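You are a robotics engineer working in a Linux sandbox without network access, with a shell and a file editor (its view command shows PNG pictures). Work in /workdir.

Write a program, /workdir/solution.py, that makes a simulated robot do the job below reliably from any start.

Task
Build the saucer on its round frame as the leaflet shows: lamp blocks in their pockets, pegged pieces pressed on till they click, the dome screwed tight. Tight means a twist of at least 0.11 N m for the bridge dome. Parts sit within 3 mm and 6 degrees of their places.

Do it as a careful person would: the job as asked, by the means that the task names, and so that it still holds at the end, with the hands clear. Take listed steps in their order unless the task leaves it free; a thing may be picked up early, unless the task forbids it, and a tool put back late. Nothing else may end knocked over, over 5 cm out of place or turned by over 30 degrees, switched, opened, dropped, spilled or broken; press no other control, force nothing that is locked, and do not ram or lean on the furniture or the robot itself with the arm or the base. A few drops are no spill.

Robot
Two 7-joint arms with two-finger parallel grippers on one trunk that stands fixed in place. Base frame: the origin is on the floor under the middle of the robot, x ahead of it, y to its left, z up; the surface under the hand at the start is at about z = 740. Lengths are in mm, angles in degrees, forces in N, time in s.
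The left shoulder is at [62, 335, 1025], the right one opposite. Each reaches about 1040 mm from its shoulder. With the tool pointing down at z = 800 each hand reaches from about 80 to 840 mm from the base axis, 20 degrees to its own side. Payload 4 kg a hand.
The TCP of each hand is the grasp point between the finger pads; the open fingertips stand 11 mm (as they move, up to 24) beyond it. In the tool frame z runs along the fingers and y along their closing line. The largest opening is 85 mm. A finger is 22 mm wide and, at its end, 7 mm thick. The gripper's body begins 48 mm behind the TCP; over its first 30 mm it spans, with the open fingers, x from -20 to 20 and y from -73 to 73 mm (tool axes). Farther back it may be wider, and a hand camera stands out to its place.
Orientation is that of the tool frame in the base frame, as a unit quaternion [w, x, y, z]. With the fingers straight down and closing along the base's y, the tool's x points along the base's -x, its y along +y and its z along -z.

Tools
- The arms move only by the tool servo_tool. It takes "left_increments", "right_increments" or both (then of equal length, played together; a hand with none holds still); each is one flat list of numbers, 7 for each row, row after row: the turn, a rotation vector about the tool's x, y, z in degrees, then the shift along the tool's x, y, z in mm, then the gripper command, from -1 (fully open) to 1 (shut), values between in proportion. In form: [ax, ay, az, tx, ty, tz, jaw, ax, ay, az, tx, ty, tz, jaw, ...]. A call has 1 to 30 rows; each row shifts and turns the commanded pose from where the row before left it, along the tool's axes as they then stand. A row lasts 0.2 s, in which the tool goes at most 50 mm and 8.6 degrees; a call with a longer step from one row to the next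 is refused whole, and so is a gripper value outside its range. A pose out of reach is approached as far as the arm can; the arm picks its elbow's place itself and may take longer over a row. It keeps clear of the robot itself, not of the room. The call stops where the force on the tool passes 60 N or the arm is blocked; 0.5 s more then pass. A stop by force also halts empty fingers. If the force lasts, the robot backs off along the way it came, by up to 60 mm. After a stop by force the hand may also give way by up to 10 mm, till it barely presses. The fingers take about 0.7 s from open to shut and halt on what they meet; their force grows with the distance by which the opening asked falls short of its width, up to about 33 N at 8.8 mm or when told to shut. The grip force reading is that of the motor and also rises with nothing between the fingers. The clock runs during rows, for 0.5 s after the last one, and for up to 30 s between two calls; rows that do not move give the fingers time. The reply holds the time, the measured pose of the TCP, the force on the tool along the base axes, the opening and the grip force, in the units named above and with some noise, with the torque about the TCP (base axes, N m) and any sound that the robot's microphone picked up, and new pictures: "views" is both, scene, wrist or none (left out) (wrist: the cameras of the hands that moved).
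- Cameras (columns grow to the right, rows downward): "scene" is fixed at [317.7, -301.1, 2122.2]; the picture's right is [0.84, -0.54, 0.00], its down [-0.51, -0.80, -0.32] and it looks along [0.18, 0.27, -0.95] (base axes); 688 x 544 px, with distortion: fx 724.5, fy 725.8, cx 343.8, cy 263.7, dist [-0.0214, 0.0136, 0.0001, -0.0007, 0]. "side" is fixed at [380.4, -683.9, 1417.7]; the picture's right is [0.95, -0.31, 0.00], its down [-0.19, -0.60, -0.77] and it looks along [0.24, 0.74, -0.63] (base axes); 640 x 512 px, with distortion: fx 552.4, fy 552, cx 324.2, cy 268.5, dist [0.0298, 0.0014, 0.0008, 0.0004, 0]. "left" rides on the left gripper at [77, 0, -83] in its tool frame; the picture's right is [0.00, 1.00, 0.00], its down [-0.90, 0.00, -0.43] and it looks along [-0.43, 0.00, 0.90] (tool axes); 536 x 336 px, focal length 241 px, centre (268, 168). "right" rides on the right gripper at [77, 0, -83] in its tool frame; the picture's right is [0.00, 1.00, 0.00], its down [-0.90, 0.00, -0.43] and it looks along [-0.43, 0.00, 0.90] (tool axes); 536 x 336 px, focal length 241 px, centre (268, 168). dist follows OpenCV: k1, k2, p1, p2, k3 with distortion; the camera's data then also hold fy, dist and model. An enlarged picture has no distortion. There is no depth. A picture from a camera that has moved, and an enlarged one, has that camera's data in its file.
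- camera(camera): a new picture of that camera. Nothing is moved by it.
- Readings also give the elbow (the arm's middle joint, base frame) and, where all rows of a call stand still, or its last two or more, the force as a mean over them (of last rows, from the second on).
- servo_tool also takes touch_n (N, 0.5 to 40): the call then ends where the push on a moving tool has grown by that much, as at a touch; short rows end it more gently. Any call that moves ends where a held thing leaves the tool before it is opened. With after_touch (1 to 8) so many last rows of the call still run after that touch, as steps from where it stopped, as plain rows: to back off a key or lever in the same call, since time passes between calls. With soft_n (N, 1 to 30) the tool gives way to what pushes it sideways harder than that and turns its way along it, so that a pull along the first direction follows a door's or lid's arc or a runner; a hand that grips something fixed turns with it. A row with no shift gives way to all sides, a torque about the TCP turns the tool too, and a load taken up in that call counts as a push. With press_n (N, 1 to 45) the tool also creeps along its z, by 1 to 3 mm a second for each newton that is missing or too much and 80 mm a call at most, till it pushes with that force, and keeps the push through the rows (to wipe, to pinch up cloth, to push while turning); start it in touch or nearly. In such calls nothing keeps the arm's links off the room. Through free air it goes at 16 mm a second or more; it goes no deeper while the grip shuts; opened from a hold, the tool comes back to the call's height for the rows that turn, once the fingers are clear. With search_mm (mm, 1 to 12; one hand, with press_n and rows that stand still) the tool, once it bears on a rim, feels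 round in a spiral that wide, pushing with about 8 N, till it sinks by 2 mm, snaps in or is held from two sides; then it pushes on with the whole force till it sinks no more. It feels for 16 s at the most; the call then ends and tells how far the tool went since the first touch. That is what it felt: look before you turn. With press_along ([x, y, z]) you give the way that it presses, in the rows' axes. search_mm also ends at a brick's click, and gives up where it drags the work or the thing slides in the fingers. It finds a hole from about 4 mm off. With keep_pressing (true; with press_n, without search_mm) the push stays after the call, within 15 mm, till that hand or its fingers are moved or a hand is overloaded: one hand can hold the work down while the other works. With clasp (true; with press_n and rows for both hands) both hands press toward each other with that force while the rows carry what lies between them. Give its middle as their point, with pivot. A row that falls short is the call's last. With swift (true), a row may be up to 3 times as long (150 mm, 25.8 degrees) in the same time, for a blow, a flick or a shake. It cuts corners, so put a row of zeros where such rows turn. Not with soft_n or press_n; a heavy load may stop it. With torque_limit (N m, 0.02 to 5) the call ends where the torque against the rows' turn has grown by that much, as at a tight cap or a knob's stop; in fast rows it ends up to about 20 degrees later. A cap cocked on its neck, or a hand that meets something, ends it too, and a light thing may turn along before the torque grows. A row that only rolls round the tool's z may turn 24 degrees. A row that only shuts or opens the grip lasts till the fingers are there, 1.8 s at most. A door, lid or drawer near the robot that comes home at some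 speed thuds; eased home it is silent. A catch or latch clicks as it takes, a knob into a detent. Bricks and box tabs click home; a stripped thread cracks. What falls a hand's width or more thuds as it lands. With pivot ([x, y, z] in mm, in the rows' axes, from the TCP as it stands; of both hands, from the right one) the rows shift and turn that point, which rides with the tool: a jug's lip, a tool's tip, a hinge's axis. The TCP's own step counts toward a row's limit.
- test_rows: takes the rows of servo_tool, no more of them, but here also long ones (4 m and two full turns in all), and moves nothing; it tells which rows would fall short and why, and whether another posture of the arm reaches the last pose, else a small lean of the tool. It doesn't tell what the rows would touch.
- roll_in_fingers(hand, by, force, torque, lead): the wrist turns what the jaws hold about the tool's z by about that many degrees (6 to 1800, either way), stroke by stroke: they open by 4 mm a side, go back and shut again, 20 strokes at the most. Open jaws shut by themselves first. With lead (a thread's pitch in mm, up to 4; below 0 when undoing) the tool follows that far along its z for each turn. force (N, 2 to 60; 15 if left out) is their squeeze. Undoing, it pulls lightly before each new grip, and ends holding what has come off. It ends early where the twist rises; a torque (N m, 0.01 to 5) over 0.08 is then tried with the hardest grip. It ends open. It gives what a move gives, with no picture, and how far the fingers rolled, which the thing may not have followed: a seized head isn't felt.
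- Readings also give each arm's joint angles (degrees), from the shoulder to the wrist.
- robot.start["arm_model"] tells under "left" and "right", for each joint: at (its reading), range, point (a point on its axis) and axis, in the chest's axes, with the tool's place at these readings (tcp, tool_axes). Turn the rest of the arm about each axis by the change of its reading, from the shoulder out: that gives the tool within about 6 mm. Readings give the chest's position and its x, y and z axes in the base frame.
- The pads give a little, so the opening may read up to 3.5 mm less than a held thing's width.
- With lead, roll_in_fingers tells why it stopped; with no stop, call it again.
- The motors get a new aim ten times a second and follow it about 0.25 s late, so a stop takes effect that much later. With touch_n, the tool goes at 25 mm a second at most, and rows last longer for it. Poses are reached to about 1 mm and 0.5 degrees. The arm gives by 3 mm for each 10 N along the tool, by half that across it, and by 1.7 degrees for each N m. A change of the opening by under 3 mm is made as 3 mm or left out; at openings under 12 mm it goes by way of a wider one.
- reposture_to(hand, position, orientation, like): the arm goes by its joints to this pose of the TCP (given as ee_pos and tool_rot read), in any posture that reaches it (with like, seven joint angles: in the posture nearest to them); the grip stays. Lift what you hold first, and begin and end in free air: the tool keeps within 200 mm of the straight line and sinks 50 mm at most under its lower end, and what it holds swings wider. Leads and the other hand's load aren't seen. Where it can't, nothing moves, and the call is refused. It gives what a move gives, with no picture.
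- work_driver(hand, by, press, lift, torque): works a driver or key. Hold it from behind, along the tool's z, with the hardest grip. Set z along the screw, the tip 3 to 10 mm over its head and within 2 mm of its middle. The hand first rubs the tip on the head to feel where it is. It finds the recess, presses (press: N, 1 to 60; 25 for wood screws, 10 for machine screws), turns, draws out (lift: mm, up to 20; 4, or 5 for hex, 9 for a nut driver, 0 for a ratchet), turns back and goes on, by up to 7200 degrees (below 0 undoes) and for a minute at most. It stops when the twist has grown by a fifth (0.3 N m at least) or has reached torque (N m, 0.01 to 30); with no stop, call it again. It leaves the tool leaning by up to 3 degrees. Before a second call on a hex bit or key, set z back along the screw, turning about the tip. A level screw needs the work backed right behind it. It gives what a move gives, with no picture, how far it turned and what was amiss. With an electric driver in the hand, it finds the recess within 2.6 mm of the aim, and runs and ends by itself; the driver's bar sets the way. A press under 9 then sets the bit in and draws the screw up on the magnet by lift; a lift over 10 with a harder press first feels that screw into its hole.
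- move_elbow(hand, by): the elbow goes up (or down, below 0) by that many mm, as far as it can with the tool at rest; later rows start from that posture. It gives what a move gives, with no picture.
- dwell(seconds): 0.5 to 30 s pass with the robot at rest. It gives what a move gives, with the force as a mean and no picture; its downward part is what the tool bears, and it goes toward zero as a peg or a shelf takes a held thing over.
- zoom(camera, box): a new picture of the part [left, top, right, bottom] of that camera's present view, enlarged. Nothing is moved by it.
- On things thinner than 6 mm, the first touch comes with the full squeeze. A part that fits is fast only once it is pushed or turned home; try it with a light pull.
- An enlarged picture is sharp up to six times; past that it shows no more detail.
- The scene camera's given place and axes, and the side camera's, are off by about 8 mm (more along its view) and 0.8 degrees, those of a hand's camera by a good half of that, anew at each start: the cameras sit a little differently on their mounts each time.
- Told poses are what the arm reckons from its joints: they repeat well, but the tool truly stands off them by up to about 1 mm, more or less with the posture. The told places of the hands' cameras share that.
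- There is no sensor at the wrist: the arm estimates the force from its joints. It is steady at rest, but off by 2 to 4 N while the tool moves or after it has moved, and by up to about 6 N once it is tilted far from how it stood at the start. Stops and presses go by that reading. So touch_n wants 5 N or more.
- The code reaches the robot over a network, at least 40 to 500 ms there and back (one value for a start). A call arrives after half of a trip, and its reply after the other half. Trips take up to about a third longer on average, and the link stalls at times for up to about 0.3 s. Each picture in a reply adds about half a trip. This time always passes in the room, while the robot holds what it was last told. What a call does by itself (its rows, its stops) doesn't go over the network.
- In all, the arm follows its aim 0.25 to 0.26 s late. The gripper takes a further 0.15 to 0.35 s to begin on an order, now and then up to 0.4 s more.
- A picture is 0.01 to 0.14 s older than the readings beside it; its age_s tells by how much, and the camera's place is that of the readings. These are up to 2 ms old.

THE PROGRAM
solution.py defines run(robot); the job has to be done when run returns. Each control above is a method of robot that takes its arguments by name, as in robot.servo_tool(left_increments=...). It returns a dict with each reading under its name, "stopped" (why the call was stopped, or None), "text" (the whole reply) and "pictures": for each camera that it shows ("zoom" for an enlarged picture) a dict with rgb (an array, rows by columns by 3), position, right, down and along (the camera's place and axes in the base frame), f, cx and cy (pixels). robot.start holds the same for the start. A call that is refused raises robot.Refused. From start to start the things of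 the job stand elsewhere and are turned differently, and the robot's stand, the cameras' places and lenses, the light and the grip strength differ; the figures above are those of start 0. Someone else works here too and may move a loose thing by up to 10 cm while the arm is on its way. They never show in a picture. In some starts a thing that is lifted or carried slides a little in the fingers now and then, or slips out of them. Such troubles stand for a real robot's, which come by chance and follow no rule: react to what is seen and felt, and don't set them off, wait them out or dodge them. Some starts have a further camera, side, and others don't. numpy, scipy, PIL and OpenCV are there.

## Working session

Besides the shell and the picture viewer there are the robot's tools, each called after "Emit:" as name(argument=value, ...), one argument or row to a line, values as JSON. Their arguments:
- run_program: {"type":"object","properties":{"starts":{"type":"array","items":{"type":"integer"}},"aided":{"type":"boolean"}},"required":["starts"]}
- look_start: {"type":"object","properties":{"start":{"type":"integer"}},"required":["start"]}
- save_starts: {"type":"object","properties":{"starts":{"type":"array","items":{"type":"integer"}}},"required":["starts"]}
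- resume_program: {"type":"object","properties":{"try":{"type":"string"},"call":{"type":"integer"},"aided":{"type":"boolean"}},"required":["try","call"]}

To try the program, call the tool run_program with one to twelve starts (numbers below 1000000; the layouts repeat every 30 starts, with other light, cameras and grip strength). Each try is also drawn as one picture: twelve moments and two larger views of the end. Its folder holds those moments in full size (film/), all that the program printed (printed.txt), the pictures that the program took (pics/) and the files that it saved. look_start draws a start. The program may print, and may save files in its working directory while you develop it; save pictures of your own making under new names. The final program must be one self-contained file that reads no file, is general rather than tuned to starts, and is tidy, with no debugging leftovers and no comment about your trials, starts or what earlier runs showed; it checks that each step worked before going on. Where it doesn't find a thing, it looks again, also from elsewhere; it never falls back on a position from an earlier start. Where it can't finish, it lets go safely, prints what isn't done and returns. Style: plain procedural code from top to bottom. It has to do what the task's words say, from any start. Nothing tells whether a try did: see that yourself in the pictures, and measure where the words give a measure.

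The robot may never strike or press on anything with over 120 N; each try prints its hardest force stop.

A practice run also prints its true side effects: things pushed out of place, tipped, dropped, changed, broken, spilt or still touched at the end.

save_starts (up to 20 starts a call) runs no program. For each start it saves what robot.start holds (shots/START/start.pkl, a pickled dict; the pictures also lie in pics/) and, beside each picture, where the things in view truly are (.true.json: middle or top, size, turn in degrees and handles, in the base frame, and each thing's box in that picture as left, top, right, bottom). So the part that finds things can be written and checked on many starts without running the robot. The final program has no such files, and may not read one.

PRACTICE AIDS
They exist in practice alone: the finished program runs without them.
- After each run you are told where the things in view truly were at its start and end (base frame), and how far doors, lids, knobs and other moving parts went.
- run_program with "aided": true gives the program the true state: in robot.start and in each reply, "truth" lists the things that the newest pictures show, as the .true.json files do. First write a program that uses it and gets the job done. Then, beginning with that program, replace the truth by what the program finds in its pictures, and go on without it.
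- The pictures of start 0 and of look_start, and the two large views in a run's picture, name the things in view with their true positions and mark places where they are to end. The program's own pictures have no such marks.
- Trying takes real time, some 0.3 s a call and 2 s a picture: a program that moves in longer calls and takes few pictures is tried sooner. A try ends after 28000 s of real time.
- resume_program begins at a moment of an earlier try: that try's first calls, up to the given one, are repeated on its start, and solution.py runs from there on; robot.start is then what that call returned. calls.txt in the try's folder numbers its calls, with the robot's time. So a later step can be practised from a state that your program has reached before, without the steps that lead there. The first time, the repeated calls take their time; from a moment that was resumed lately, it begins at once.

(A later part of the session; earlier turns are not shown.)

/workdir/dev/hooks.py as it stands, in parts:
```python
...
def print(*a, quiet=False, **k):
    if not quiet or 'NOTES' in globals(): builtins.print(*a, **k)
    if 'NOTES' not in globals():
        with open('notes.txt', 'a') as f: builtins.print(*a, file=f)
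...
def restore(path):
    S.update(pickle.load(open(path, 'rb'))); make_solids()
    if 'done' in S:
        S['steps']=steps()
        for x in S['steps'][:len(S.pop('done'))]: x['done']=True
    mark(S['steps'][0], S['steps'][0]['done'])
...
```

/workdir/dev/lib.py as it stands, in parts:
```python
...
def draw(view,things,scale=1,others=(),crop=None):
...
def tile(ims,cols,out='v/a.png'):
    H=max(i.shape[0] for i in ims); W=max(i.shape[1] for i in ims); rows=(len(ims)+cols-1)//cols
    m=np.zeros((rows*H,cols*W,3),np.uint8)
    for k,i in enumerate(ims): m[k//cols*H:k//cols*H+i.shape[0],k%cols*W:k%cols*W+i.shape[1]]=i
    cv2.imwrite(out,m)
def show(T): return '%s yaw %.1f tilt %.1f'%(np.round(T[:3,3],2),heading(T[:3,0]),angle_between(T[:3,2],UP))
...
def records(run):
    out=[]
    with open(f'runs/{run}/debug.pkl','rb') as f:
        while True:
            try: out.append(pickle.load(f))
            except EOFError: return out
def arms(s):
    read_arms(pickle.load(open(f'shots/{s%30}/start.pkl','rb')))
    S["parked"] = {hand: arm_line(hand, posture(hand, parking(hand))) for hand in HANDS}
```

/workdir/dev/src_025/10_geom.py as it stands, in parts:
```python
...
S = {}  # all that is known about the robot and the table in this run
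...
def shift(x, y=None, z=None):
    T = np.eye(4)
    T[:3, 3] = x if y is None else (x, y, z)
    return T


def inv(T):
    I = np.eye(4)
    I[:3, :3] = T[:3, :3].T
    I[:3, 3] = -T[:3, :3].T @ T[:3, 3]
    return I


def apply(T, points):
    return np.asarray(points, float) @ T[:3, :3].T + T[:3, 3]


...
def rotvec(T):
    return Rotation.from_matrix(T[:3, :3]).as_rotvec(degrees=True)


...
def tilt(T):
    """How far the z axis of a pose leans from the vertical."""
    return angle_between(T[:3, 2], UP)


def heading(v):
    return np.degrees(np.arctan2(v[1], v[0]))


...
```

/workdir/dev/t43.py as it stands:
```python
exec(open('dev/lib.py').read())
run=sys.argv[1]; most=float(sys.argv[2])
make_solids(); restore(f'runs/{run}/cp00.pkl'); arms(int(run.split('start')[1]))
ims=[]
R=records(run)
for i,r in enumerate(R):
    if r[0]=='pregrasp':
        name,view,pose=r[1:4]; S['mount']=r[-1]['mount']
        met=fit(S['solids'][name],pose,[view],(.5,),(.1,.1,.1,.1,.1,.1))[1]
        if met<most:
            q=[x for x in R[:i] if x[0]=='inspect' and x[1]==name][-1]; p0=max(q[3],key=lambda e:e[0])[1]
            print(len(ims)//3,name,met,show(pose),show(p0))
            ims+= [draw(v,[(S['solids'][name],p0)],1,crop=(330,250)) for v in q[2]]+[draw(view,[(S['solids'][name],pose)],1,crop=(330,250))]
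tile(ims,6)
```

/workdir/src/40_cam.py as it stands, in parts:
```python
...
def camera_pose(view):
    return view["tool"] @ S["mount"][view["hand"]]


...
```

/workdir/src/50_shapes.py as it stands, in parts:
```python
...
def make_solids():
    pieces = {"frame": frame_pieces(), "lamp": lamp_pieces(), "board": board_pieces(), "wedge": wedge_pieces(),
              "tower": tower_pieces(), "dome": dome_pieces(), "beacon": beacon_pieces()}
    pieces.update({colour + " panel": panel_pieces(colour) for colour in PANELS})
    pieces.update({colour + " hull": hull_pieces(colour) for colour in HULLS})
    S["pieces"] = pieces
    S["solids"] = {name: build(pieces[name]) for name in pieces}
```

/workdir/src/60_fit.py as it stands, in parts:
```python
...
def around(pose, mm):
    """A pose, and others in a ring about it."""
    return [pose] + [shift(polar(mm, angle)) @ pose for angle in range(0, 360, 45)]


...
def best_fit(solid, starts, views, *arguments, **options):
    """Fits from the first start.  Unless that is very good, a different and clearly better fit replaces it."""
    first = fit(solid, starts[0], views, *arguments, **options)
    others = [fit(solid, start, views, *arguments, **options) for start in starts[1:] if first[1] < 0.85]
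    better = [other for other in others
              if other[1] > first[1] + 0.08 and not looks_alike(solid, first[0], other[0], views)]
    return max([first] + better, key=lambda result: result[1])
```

View /workdir/v/a.png

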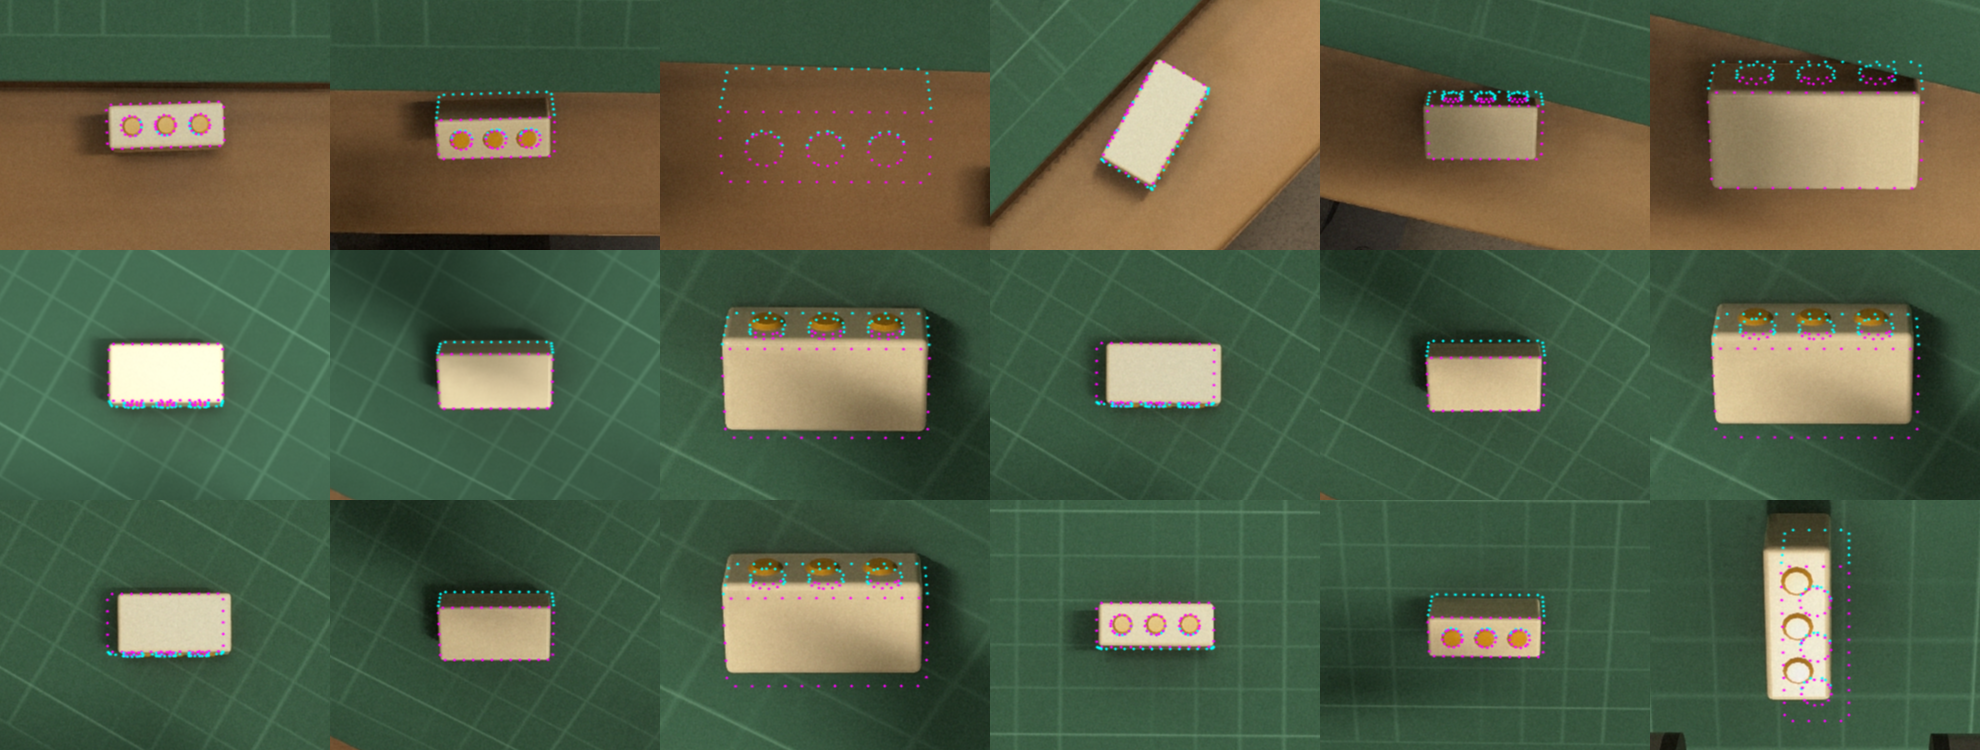

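```bash
cd /workdir && for s in 302 497 464 334 529; do echo == $s; grep -E "^    (left|right) " runs/027_start$s/notes.txt | cut -c1-170; grep "inspect lamp" runs/027_start$s/notes.txt | awk '{print $3,$4,$(NF-1),$NF}' | tr '\n' ';' | cut -c1-600; echo; done
```

```text
== 302
    left 8 [1.67, -0.6, 2.02, 0.05, -0.31, -0.38, 3.3, -4.87, 0.51, 0.03, -0.03, 0.24] 0.33
    left 8 [0.14, -0.02, 0.0, -0.0, -0.02, -0.1, 0.03, 0.06, -0.01, 0.02, -0.01, 0.09] 0.29
    right 8 [4.26, -2.42, -0.29, 0.14, -0.06, 0.02, -1.57, 0.1, -1.97, 0.01, 0.19, -0.31] 1.29
    right 8 [0.04, -0.09, 0.0, -0.02, -0.01, 0.0, 0.01, -0.0, -0.03, 0.01, 0.06, -0.0] 1.26
right 0.86 745.15] 88.88;left 0.86 751.59] 90.08;left 0.91 747.16] 0.57;right 0.8 756.61] 2.41;right 0.76 752.37] 95.05;right 0.7 756.92] 3.72;right 0.81 748.92] 4.83;right 0.73 760.54] 1.43;left 0.91 757.08] 0.22;right 0.71 745.26] 91.32;left 0.86 751.5] 93.18;left 0.92 756.16] 0.45;left 0.85 754.73] 86.62;right 0.82 750.12] 91.77;left 0.46 747.17] 1.73;right 0.86 754.5] 88.14;right 0.86 747.87] 5.58;left 0.96 756.9] 0.15;left 0.93 756.45] 0.33;right 0.85 749.53] 5.74;right 0.83 757.54] 92.05;right 0.88 747.18] 5.18;right 0.84 757.35] 90.26;right 0.83 753.41] 87.32;right 0.81 759.09] 1.69;rig

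== 497
    left 8 [-0.58, -3.38, 0.88, 0.2, -0.28, -0.2, 2.91, 4.95, 0.59, -0.03, 0.01, 0.34] 0.46
    left 8 [0.06, 0.11, -0.0, 0.03, -0.01, -0.04, 0.01, 0.02, 0.01, -0.01, 0.0, 0.04] 0.43
    right 8 [-4.88, -2.04, 3.31, 0.2, 0.07, -0.24, 0.05, -0.62, -1.35, 0.01, 0.01, -0.12] 0.42
    right 8 [-0.02, 0.01, 0.01, 0.0, 0.01, -0.05, -0.01, 0.03, -0.01, 0.01, 0.01, 0.05] 0.37
right 0.95 754.77] 0.6;right 0.92 755.33] 0.27;right 0.92 755.85] 0.63;right 0.94 755.3] 0.38;left 0.94 757.15] 0.08;right 0.63 751.66] 84.65;right 0.96 755.59] 0.29;left 0.93 756.91] 0.27;right 0.91 755.03] 0.58;right 0.91 754.62] 0.15;left 0.94 756.43] 0.17;right 0.67 751.78] 84.46;right 0.66 751.51] 84.42;right 0.65 751.64] 84.31;right 0.56 750.88] 89.97;left 0.41 750.39] 89.02;right 0.61 764.52] 97.9;right 0.58 767.85] 89.41;right 0.62 751.32] 84.82;[] 0.0 750.09] 88.48;left 0.25 750.93] 91.14;left 0.33 750.57] 90.7;left 0.54 763.4] 90.76;left 0.63 768.62] 92.2;right 0.58 767.56] 93.26;rig

== 464
    left 8 [-2.38, -0.34, -10.65, -0.09, 0.13, 0.13, 1.86, -4.05, 0.26, -0.02, 0.01, 0.12] 0.69
    left 8 [-0.07, -0.03, -0.02, -0.01, 0.01, 0.03, -0.0, -0.01, 0.02, -0.01, 0.01, -0.03] 0.65
    right 8 [3.02, 1.8, 2.82, 0.22, 0.17, -0.02, -1.62, -0.67, -0.99, 0.04, 0.07, -0.12] 0.55
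    right 8 [0.02, 0.04, 0.01, 0.01, -0.0, -0.02, -0.0, 0.01, 0.0, 0.02, 0.01, 0.01] 0.51
left 0.87 757.88] 0.55;left 0.91 756.47] 0.43;left 0.9 747.27] 0.52;left 0.88 756.52] 0.35;left 0.87 756.99] 2.44;left 0.88 745.85] 87.34;left 0.9 757.4] 1.65;left 0.92 756.49] 0.49;left 0.92 746.23] 0.12;right 0.88 755.65] 0.32;left 0.91 756.87] 0.47;right 0.91 755.18] 0.08;right 0.88 744.05] 86.86;right 0.89 755.88] 4.61;right 0.27 758.64] 175.97;right 0.9 755.64] 0.27;right 0.9 755.92] 1.33;

== 334
    left 8 [2.77, -1.89, 11.13, -0.23, 0.19, -0.12, -5.12, -0.92, 0.27, -0.01, 0.02, 0.28] 0.39
    left 8 [-0.07, -0.14, 0.02, -0.04, 0.02, -0.04, 0.01, 0.02, -0.03, 0.0, 0.01, 0.05] 0.29
    right 8 [-0.9, 2.28, 12.03, -0.23, 0.34, -0.26, -0.04, 0.15, -0.65, -0.01, -0.03, -0.11] 0.4
    right 8 [-0.16, -0.1, 0.03, -0.03, 0.05, -0.1, -0.04, 0.05, -0.03, -0.0, -0.01, 0.1] 0.3
left 0.93 756.21] 0.09;right 0.93 755.89] 0.69;right 0.85 744.14] 87.26;right 0.93 756.01] 0.86;right 0.92 756.12] 0.39;right 0.93 756.11] 0.88;left 0.92 756.54] 0.34;right 0.92 755.01] 0.29;right 0.92 756.17] 0.14;right 0.91 755.67] 0.2;right 0.92 755.48] 0.85;right 0.85 744.19] 87.47;right 0.93 755.58] 0.25;

== 529
    left 8 [-2.81, -1.69, 6.18, 0.19, -0.4, 0.09, -1.69, 1.33, 0.01, 0.15, -0.04, -0.02] 0.75
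    left 8 [0.18, 0.03, 0.01, 0.01, -0.04, -0.01, -0.01, -0.0, -0.02, 0.06, -0.01, 0.0] 0.68
    right 8 [-0.26, 1.82, -0.19, 0.02, -0.06, -0.11, -1.06, -0.67, -0.6, -0.07, 0.04, 0.11] 0.39
    right 8 [-0.03, -0.02, -0.0, -0.0, 0.01, -0.01, 0.0, 0.01, -0.01, -0.03, 0.02, 0.01] 0.37
left 0.83 755.7] 4.91;left 0.77 755.66] 0.41;right 0.93 755.41] 1.04;left 0.88 756.78] 1.33;left 0.84 744.68] 87.46;left 0.9 756.43] 0.44;left 0.85 755.75] 0.18;left 0.82 756.61] 3.23;left 0.89 756.64] 0.85;left 0.9 756.64] 4.35;right 0.95 755.15] 0.25;right 0.87 744.08] 88.3;right 0.91 755.31] 0.41;
```

```bash
cd /workdir && cat > dev/t44.py <<'EOF'
exec(open('dev/lib.py').read())
for a in sys.argv[1:]:
    run,hand=a.split(':')
    make_solids(); restore(f'runs/{run}/cp00.pkl'); arms(int(run.split('start')[1]))
    V=[r[1] for r in records(run) if r[0]=='calib' and r[1]['hand']==hand]
    solid=S['solids']['frame']; print(a, show(S['frame']))
    ims=[]
    for v in V:
        pose,met,info=best_fit(solid,around(S['frame'],3),[v],(5,3,2,1,.5),(10,10,10,1,1,2))
        d=apply(pose,solid['centre'])-apply(S['frame'],solid['centre'])
        print('  met %.2f'%met, d, 'cam', camera_pose(v)[:3,:3].T@d, rotvec(pose@inv(S['frame'])), 'read-tool', (v['read'][:3,3]-v['tool'][:3,3]), rotvec(v['read']@inv(v['tool'])), v['tool'][:3,3].round(), 'yaw',round(heading(v['tool'][:3,0])))
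        ims.append(draw(v,[(solid,pose)],1))
    tile(ims,4)
EOF
OMP_NUM_THREADS=1 python3 dev/t44.py 027_start529:left 027_start464:left 027_start302:left 027_start302:right
```

```text
027_start529:left [620.64  60.62 749.39] yaw -0.0 tilt 0.1
  met 0.94 [1.14 0.6  0.81] cam [-0.61 -1.13 -0.8 ] [ 0.14 -0.1  -0.1 ] read-tool [-0.97  0.13 -0.68] [-0.13 -0.04  0.07] [529.  76. 891.] yaw 0
  met 0.87 [0.89 0.66 0.65] cam [-0.67 -0.44 -1.01] [ 0.04  0.01 -0.14] read-tool [-0.74  0.19 -0.94] [-0.03 -0.01  0.1 ] [595.  76. 872.] yaw 0
  met 0.89 [1.21 0.69 0.37] cam [-1.31  0.59 -0.12] [ 0.11 -0.09 -0.17] read-tool [-1.07  0.01 -0.74] [-0.1   0.06  0.05] [591.  83. 872.] yaw -80
  met 0.94 [ 0.82  0.47 -0.02] cam [-0.89  0.32  0.  ] [-0.02 -0.15 -0.08] read-tool [-1.06  0.02 -0.88] [ 0.03 -0.06  0.09] [580. 146. 872.] yaw -80
  met 0.90 [1.21 0.62 1.  ] cam [-0.96 -0.98 -0.98] [ 0.22  0.04 -0.14] read-tool [-0.8   0.33 -0.54] [-0.08 -0.12  0.07] [565.  28. 869.] yaw -4
  met 0.93 [0.82 0.85 0.16] cam [-0.73 -0.67 -0.66] [-0.   -0.09 -0.09] read-tool [-0.7   0.14 -0.75] [-0.1  -0.02  0.05] [565. 124. 870.] yaw 4
  met 0.92 [1.35 0.53 1.09] cam [ 1.23 -0.85 -1.03] [ 0.16 -0.05 -0.12] read-tool [-1.18  0.35 -0.74] [-0.12 -0.06  0.04] [580.   5. 872.] yaw 80
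  met 0.92 [1.03 0.76 0.56] cam [ 0.87 -0.6  -0.91] [-0.04 -0.06 -0.15] read-tool [-0.96  0.07 -0.52] [-0.07 -0.08 -0.03] [592.  68. 872.] yaw 80
027_start464:left [618.68  10.21 749.29] yaw 0.2 tilt 0.1
  met 0.95 [1.93 0.6  1.04] cam [-0.59 -1.92 -1.05] [-0.06 -0.17  0.11] read-tool [ 0.91 -0.6  -0.31] [-0.05 -0.08 -0.11] [523.  32. 891.] yaw 0
  met 0.90 [1.67 0.66 0.92] cam [-0.65 -0.97 -1.64] [-0.04 -0.02  0.09] read-tool [ 1.08 -0.26 -0.35] [-0.08 -0.06 -0.08] [589.  32. 872.] yaw 0
  met 0.91 [1.51 0.83 0.97] cam [-1.62  0.92 -0.65] [ 0.05 -0.15  0.07] read-tool [ 1.03 -0.95 -0.29] [ 0.04 -0.04 -0.1 ] [586.  41. 872.] yaw -80
  met 0.95 [1.8  0.89 0.73] cam [-1.92  0.51 -0.79] [-0.03 -0.08  0.17] read-tool [ 1.28 -0.49  0.14] [-0.01 -0.09 -0.13] [575. 103. 871.] yaw -80
  met 0.91 [1.15 0.33 0.96] cam [-0.66 -0.9  -1.05] [ 0.04 -0.04  0.05] read-tool [ 1.32 -0.22 -0.52] [ 0.02 -0.08 -0.1 ] [559. -16. 869.] yaw -4
  met 0.94 [2.03 0.42 0.97] cam [-0.02 -1.67 -1.57] [-0.15 -0.02  0.13] read-tool [ 1.24  0.07 -0.4 ] [ 0.05 -0.1  -0.13] [559.  80. 869.] yaw 4
  met 0.94 [1.23 0.81 0.87] cam [ 1.11 -1.05 -0.77] [-0.02 -0.21  0.06] read-tool [ 0.91 -0.27 -0.31] [ 0.   -0.16 -0.05] [569. -34. 873.] yaw 81
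  met 0.93 [1.53 0.77 1.02] cam [ 1.37 -0.48 -1.36] [-0.16 -0.13  0.09] read-tool [ 1.15 -0.38 -0.25] [-0.08 -0.06 -0.02] [586.  24. 872.] yaw 80
027_start302:left [569.64  60.77 748.5 ] yaw -0.4 tilt 0.2
  met 0.93 [ 1.53 -0.14  2.05] cam [ 0.14 -1.53 -2.05] [ 0.04 -0.27  0.34] read-tool [-0.71 -0.31 -0.51] [-0.   -0.    0.05] [473.  83. 891.] yaw 0
  met 0.85 [1.51 0.02 1.99] cam [-0.02 -0.3  -2.48] [-0.04 -0.21  0.29] read-tool [-0.65 -0.61 -0.72] [-0.01  0.07  0.03] [539.  83. 872.] yaw 0
  met 0.87 [ 1.59 -0.12  1.85] cam [-1.55  0.44 -1.84] [ 0.04 -0.24  0.28] read-tool [-1.18 -0.66 -0.69] [-0.05  0.02  0.05] [536.  91. 872.] yaw -80
  met 0.93 [ 1.47 -0.04  1.87] cam [-1.45 -0.45 -1.84] [-0.05 -0.27  0.34] read-tool [-0.92 -0.65 -0.44] [-0.06  0.08 -0.03] [525. 153. 871.] yaw -80
  met 0.87 [ 1.57 -0.05  1.88] cam [-0.67 -1.05 -2.11] [ 0.17 -0.18  0.29] read-tool [-0.75 -0.57 -0.67] [-0.02  0.03 -0.07] [510.  36. 869.] yaw -4
  met 0.91 [ 1.67 -0.19  1.86] cam [ 0.85 -1.17 -2.05] [-0.17 -0.2   0.3 ] read-tool [-0.93 -0.46 -0.81] [-0.03  0.02 -0.04] [510. 131. 869.] yaw 4
  met 0.91 [ 1.59 -0.18  2.02] cam [ 1.58 -0.25 -2.01] [ 0.1  -0.24  0.32] read-tool [-0.81 -0.33 -0.6 ] [-0.11 -0.04  0.02] [525.  13. 871.] yaw 80
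  met 0.90 [ 1.51 -0.08  1.96] cam [ 1.48  0.68 -1.86] [-0.07 -0.26  0.27] read-tool [-0.95 -0.28 -0.59] [-0.08  0.02  0.01] [536.  75. 872.] yaw 80
027_start302:right [569.64  60.77 748.5 ] yaw -0.4 tilt 0.2
  met 0.93 [ 0.85 -1.07 -0.29] cam [ 1.07 -0.85  0.28] [ 0.08 -0.11 -0.13] read-tool [-0.49 -0.8   0.42] [-0.05  0.02 -0.  ] [481.  41. 890.] yaw 0
  met 0.84 [-0.33  0.26 -0.07] cam [-0.26  0.25  0.23] [-0.01  0.14  0.02] read-tool [-0.64 -0.77  0.28] [-0.06  0.02 -0.01] [547.  40. 871.] yaw 0
  met 0.88 [0.16 0.51 0.22] cam [-0.24  0.52  0.01] [ 0.1  -0.06  0.02] read-tool [-0.5  -1.06  0.28] [-0.1   0.06 -0.11] [544.  48. 871.] yaw -80
  met 0.92 [-0.39 -0.06  0.1 ] cam [ 0.38  0.01 -0.14] [ 0.04 -0.29  0.11] read-tool [-0.46 -0.65  0.45] [ 0.03 -0.   -0.02] [524. 102. 874.] yaw -83
  met 0.88 [ 0.62 -0.18 -0.3 ] cam [ 0.28 -0.65  0.04] [ 0.11  0.17 -0.07] read-tool [-0.44 -0.73  0.33] [ 0.01  0.13 -0.04] [518.  -7. 868.] yaw -4
  met 0.91 [-0.48  0.51 -0.28] cam [-0.58  0.44  0.2 ] [-0.1  -0.03  0.04] read-tool [-0.39 -0.74  0.56] [-0.04  0.02  0.  ] [517.  88. 868.] yaw 3
  met 0.93 [ 0.02 -0.15 -0.21] cam [0.05 0.16 0.19] [0.09 0.17 0.02] read-tool [-0.79 -0.54  0.36] [0.02 0.06 0.11] [533. -30. 870.] yaw 80
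  met 0.92 [-0.53  0.25  0.21] cam [-0.57 -0.04 -0.26] [-0.17  0.04  0.05] read-tool [-0.66 -0.38  0.18] [-0.11  0.05  0.06] [544.  32. 871.] yaw 80
```

```bash
cd /workdir && sed -n '/^5 lamp/,/^6 board/p' runs/027_start497/notes.txt | grep -vE "found (yellow|blue|red|orange|green|teal|purple|black|white|tower|board|dome|beacon|wedge)|^    (room|frame|align|sits|placed|end|touch|mat)" | cut -c1-140 | head -44; OMP_NUM_THREADS=1 python3 dev/t43.py 027_start497 0.52
```

```text
5 lamp t 493.1 cpu 43
    inspect lamp right 0.67 [0.56, 0.5, 0.5, 0.49, 0.46, 0.33, 0.32, 0.32] [269.59, -271.91, 751.78] 84.46
    detour [('right', 12.4, 48.5, [326.0, -139.0, 754.0], 90)]
    pregrasp right 48.5 18.4 15.43 0.4 [-0.11, 0.07, 0.01]
lamp: it is no longer where it was
    inspect lamp right 0.66 [0.55, 0.53, 0.5, 0.45, 0.33, 0.32, 0.31, 0.3] [269.48, -271.8, 751.51] 84.42
    detour [('right', 12.4, 48.5, [326.0, -139.0, 754.0], 90)]
    pregrasp right 48.5 18.4 15.32 0.42 [0.28, -0.06, -0.03]
lamp: it is no longer where it was
    inspect lamp right 0.65 [0.53, 0.47, 0.46, 0.45, 0.34, 0.33, 0.32, 0.3] [269.46, -271.63, 751.64] 84.31
    detour [('right', 12.4, 48.5, [326.0, -139.0, 754.0], 90)]
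    pregrasp right 48.5 18.4 15.12 0.4 [0.32, -0.01, -0.03]
lamp: it is no longer where it was
    found frame 0.91 [468.71, -40.01, 748.86] 0.11 0.65
    inspect board right 0.91 [0.91, 0.91, 0.91, 0.91, 0.91, 0.91, 0.75, 0.72] [356.09, -445.89, 758.68] 0.06
    inspect lamp right 0.56 [0.56, 0.54, 0.51, 0.51, 0.51, 0.5, 0.5, 0.47] [269.65, -271.12, 750.88] 89.97
    inspect lamp left 0.41 [0.31, 0.3, 0.29] [235.96, 546.46, 750.39] 89.02
    inspect lamp right 0.61 [0.61, 0.54, 0.54, 0.48, 0.4, 0.3, 0.16, 0.14] [384.34, -85.12, 764.52] 97.9
    inspect lamp right 0.58 [0.58, 0.56, 0.53, 0.49, 0.48, 0.41, 0.36, 0.26] [389.3, -90.17, 767.85] 89.41
    found frame 0.9 [468.1, -39.86, 748.55] 0.1 0.65
    inspect board right 0.88 [0.88, 0.88, 0.88, 0.88, 0.88, 0.88, 0.73, 0.7] [356.27, -446.16, 758.49] 0.36
    inspect lamp right 0.62 [0.62, 0.56, 0.52, 0.45, 0.44, 0.44, 0.37, 0.33] [269.19, -271.84, 751.32] 84.82
    inspect lamp [] 0.0 [] [238.47, 570.34, 750.09] 88.48
    inspect lamp left 0.25 [0.25] [241.35, 540.73, 750.93] 91.14
    inspect lamp left 0.33 [0.33, 0.31, 0.28, 0.25, 0.25] [245.35, 556.9, 750.57] 90.7
    inspect lamp left 0.54 [0.54, 0.52, 0.49, 0.49, 0.46, 0.45, 0.43] [534.76, -67.94, 763.4] 90.76
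    inspect lamp left 0.63 [0.63, 0.61, 0.59, 0.59, 0.47, 0.47, 0.16, 0.06] [384.41, -81.65, 768.62] 92.2
    found lamp 0.56 [384.41, -81.68, 768.63] 92.15
    inspect lamp right 0.58 [0.58, 0.56, 0.52, 0.42, 0.39, 0.37, 0.25, 0.21] [384.63, -85.2, 767.56] 93.26
    found frame 0.91 [468.62, -40.37, 748.83] 0.11 0.63
    inspect lamp right 0.83 [0.83, 0.6, 0.56, 0.55, 0.51, 0.45, 0.41, 0.41] [269.86, -271.59, 751.59] 36.98
    found lamp 0.78 [269.86, -271.59, 751.59] 36.99
    inspect board right 0.89 [0.89, 0.89, 0.89, 0.89, 0.89, 0.89, 0.74, 0.69] [356.17, -446.18, 758.21] 0.14
    found at odd place board [356.17, -446.18, 758.2] 0.0
    inspect lamp right 0.84 [0.84, 0.6, 0.57, 0.55, 0.53, 0.46, 0.38, 0.37] [269.8, -271.84, 751.72] 37.03
    pregrasp left 30 25 11.4 0.86 [-0.45, 0.12, 0.07]
    down None [-0.49, -0.92, 0.86] [1.1, -0.8, 1.0]
    gap 9.1 9 [1.1, -1.0, 1.3]
    held 9.1 0.53 [-0.56, -0.11, -0.29] [0.04, 0.33, -0.32]
    held 9.1 0.91 [-5.9, 0.01, 2.11] [0.1, 19.54, -0.08]
lamp: it does not lie right in the fingers
    lowered stopped in row 7 (left hand): the force on the tool changed by as much as was asked; the commanded pose now lies on the row's li
    inspect lamp right 0.92 [0.92, 0.92, 0.6, 0.53, 0.48, 0.44, 0.39, 0.39] [322.73, -218.71, 755.84] 0.68
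    pregrasp right 0 25 0.26 0.96 [0.06, 0.46, -0.05]
0 lamp 0.40414157789893895 [ 272.36 -277.16  751.27] yaw -157.9 tilt 84.5 [ 272.42 -277.25  751.23] yaw -158.1 tilt 84.5
1 lamp 0.4209995259469497 [ 272.59 -277.2   750.92] yaw -158.1 tilt 84.4 [ 272.31 -277.14  750.95] yaw -158.2 tilt 84.4
2 lamp 0.4091349781492099 [ 272.63 -276.96  751.06] yaw -158.1 tilt 84.3 [ 272.28 -276.97  751.08] yaw -158.3 tilt 84.3
```

View /workdir/v/a.png

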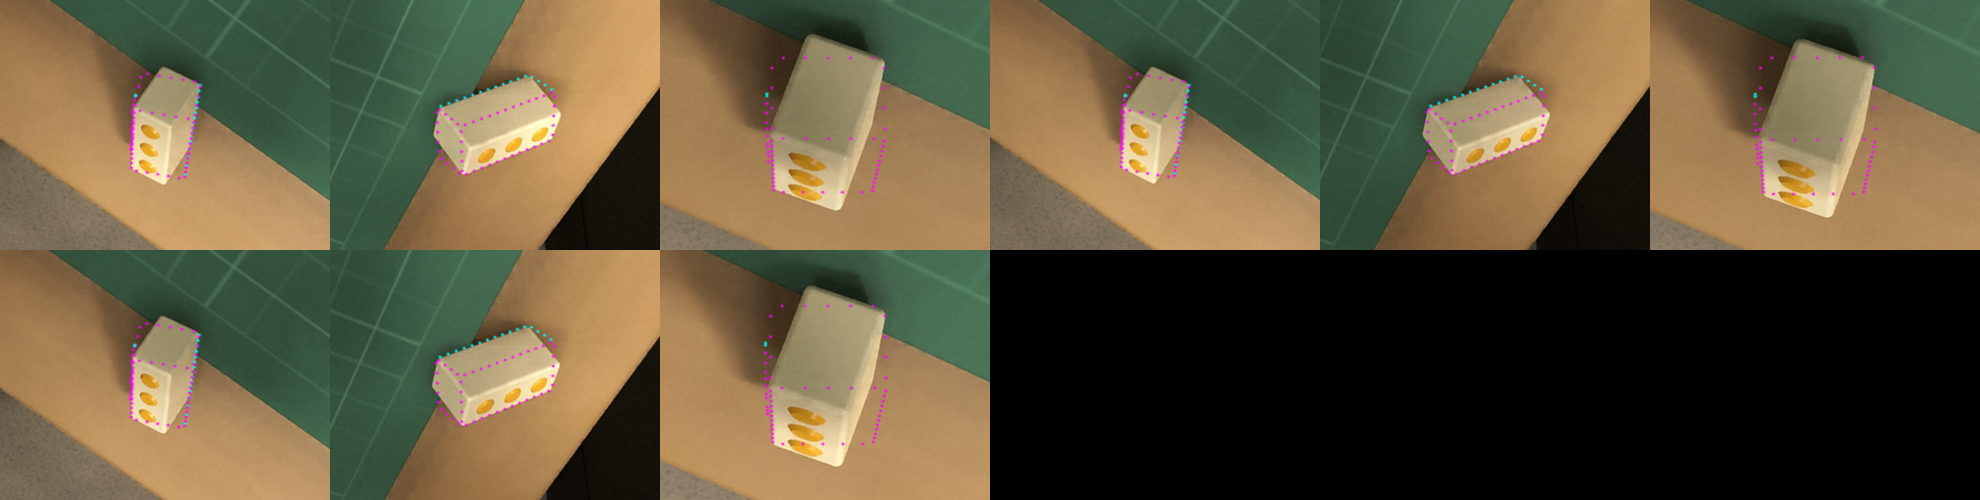

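```bash
cd /workdir && sed -n '/^11 orange/,/^12 green/p' runs/027_start464/notes.txt | grep -vE "found (yellow|blue|red|green|teal|purple|black|white|tower|board|dome|beacon|wedge)|^    (room|frame|align|sits|placed|end|touch|mat)" | cut -c1-150 | head -50; cat > dev/t45.py <<'EOF'
exec(open('dev/lib.py').read())
run=sys.argv[1]; nm=sys.argv[2]
make_solids(); restore(f'runs/{run}/cp00.pkl'); arms(int(run.split('start')[1]))
ims=[]
for r in records(run):
    if r[0]=='pregrasp' and r[1]==nm:
        name,view,pose=r[1:4]; S['mount']=r[-1]['mount']; print(show(pose), 'tool tilt',180-tilt(view['tool']), (inv(pose)@view['tool']@shift(0,0,45))[:3].round(2).tolist())
        ims.append(draw(view,[(S['solids'][name],pose)],1))
tile(ims,3)
EOF
OMP_NUM_THREADS=1 python3 dev/t45.py 027_start464 "orange panel"
```

```text
11 orange panel t 1019.0 cpu 84
    inspect orange panel left 0.9 [0.9, 0.9, 0.39, 0.38] [774.64, 201.44, 748.24] 0.44
    detour [('left', 74, 41.0, [516.0, 282.0, 750.0], 0)]
    pregrasp left 41.0 85 10.58 0.95 [0.41, -0.22, 0.3]
    down None [-0.92, -1.4, -0.02] [0.1, 2.8, -0.9]
    gap 70.3 74 [3.2, 1.9, -0.5]
orange panel: the fingers missed it
    inspect orange panel left 0.89 [0.89, 0.89, 0.43, 0.38] [772.75, 200.46, 748.23] 0.54
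    detour [('left', 74, 41.0, [514.0, 282.0, 750.0], 0)]
    pregrasp left 41.0 85 10.34 0.94 [0.39, 0.04, 0.36]
    down None [-1.22, -2.12, -0.1] [-0.4, 2.1, -1.8]
    gap 72.0 74 [1.9, 1.2, -1.2]
    !! stopped servo_tool stopped in row 5 (left hand): the held thing left the tool; the commanded pose is now the measured one
orange panel: it slipped out of the fingers
    inspect orange panel left 0.9 [0.9, 0.9, 0.4, 0.38] [776.2, 199.15, 748.61] 0.69
    detour [('left', 74, 41.0, [514.0, 282.0, 750.0], 0)]
    pregrasp left 41.0 85 10.11 0.95 [0.62, -0.45, -0.25]
    down None [-0.47, 0.12, -0.29] [0.6, -0.1, -1.7]
    gap 68.0 74 [3.7, -0.7, 0.3]
orange panel: the fingers missed it
    found frame 0.87 [618.04, 10.71, 749.18] 0.21 0.58
    found orange panel 0.76 [771.99, 198.27, 748.52] 3.45
    inspect beacon right 0.86 [0.86, 0.86, 0.59, 0.58, 0.57, 0.55, 0.54, 0.53] [808.22, -136.01, 745.76] 0.12
    inspect orange panel left 0.88 [0.88, 0.88, 0.4, 0.39] [772.4, 197.89, 748.71] 0.84
    detour [('left', 74, 41.0, [514.0, 292.0, 750.0], 0)]
    pregrasp left 41.0 85 10.69 0.93 [0.62, -0.16, 0.01]
    down None [-0.38, 0.25, -0.31] [0.0, 2.5, 1.8]
    gap 71.7 74 [1.3, 3.4, 2.9]
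    !! stopped servo_tool stopped in row 5 (left hand): the held thing left the tool; the commanded pose is now the measured one
orange panel: it slipped out of the fingers
    inspect orange panel left 0.9 [0.9, 0.9, 0.42, 0.38] [780.58, 186.75, 748.8] 1.23
    detour [('left', 45.8, 28.0, [607.0, 200.0, 750.0], 0)]
    pregrasp left 28.0 54.8 19.77 0.91 [-0.23, 0.31, -0.44]
    down None [0.44, -0.18, 0.2] [0.3, -1.3, 1.2]
    gap 45.9 45.8 [0.2, -1.4, 0.3]
    held 45.9 0.87 [0.0, -0.33, 0.3] [-0.5, -0.77, -0.21]
    held 45.9 0.96 [-0.04, -0.01, 0.03] [-0.17, 0.07, 0.03]
    lowered None [0.41, -0.35, 1.33] [-1.2, 0.5, 3.2] 20.71 0.0
    inspect orange panel left 0.91 [0.91, 0.91, 0.47, 0.4] [513.71, 198.73, 758.11] 0.48
    pregrasp left 0.0 61.8 0.16 0.94 [-0.52, -0.37, -0.63]
    down None [-0.45, -0.26, -0.14] [-0.2, 1.3, -0.8]
    gap 45.9 45.8 [-0.4, 1.1, -0.9]
    held 45.9 0.98 [-0.28, 0.16, 1.14] [0.08, -0.47, 0.16]
    held 45.9 0.91 [0.03, -0.0, -0.04] [0.06, -0.03, 0.05]
    held 45.9 0.9 [0.0, 0.01, -0.01] [-0.02, -0.02, 0.03]
    press 20 ['the left tool went since the first touch: [0.3, -0.1, -5.0]', 'heard: snap'] [0.9, 0.2, 0.1] 45.9 1260.0
12 green panel t 1266.2 cpu 101
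[866.6  215.86 743.33] yaw -170.9 tilt 0.6 tool tilt 10.516833720150004 [[-0.99, 0.0, -0.17, 63.8], [0.0, 1.0, 0.0, 0.53], [0.17, -0.0, -0.99, 19.02]]
[865.02 212.86 743.43] yaw -172.4 tilt 0.6 tool tilt 10.321820136017635 [[-0.99, -0.0, -0.17, 63.92], [-0.0, 1.0, 0.0, 0.95], [0.17, 0.0, -0.99, 18.96]]
[868.87 209.69 743.04] yaw -173.2 tilt 0.5 tool tilt 9.994901825256704 [[-0.99, 0.0, -0.16, 62.97], [0.0, 1.0, 0.0, -1.12], [0.16, 0.0, -0.99, 19.1]]
[865.04 209.28 743.95] yaw -172.8 tilt 0.8 tool tilt 10.627061239923904 [[-0.99, 0.0, -0.17, 63.51], [0.0, 1.0, 0.0, -0.85], [0.17, 0.0, -0.99, 19.88]]
[872.22 174.89 742.42] yaw 172.5 tilt 0.1 tool tilt 19.798881169847164 [[-0.29, -0.95, -0.1, 92.28], [-0.89, 0.31, -0.32, -22.05], [0.34, -0.0, -0.94, 26.07]]
[605.86 198.64 751.53] yaw -179.8 tilt 0.2 tool tilt 0.07839925431593997 [[0.0, 1.0, 0.0, 94.68], [1.0, -0.0, 0.0, -0.97], [0.0, 0.0, -1.0, 24.25]]
```

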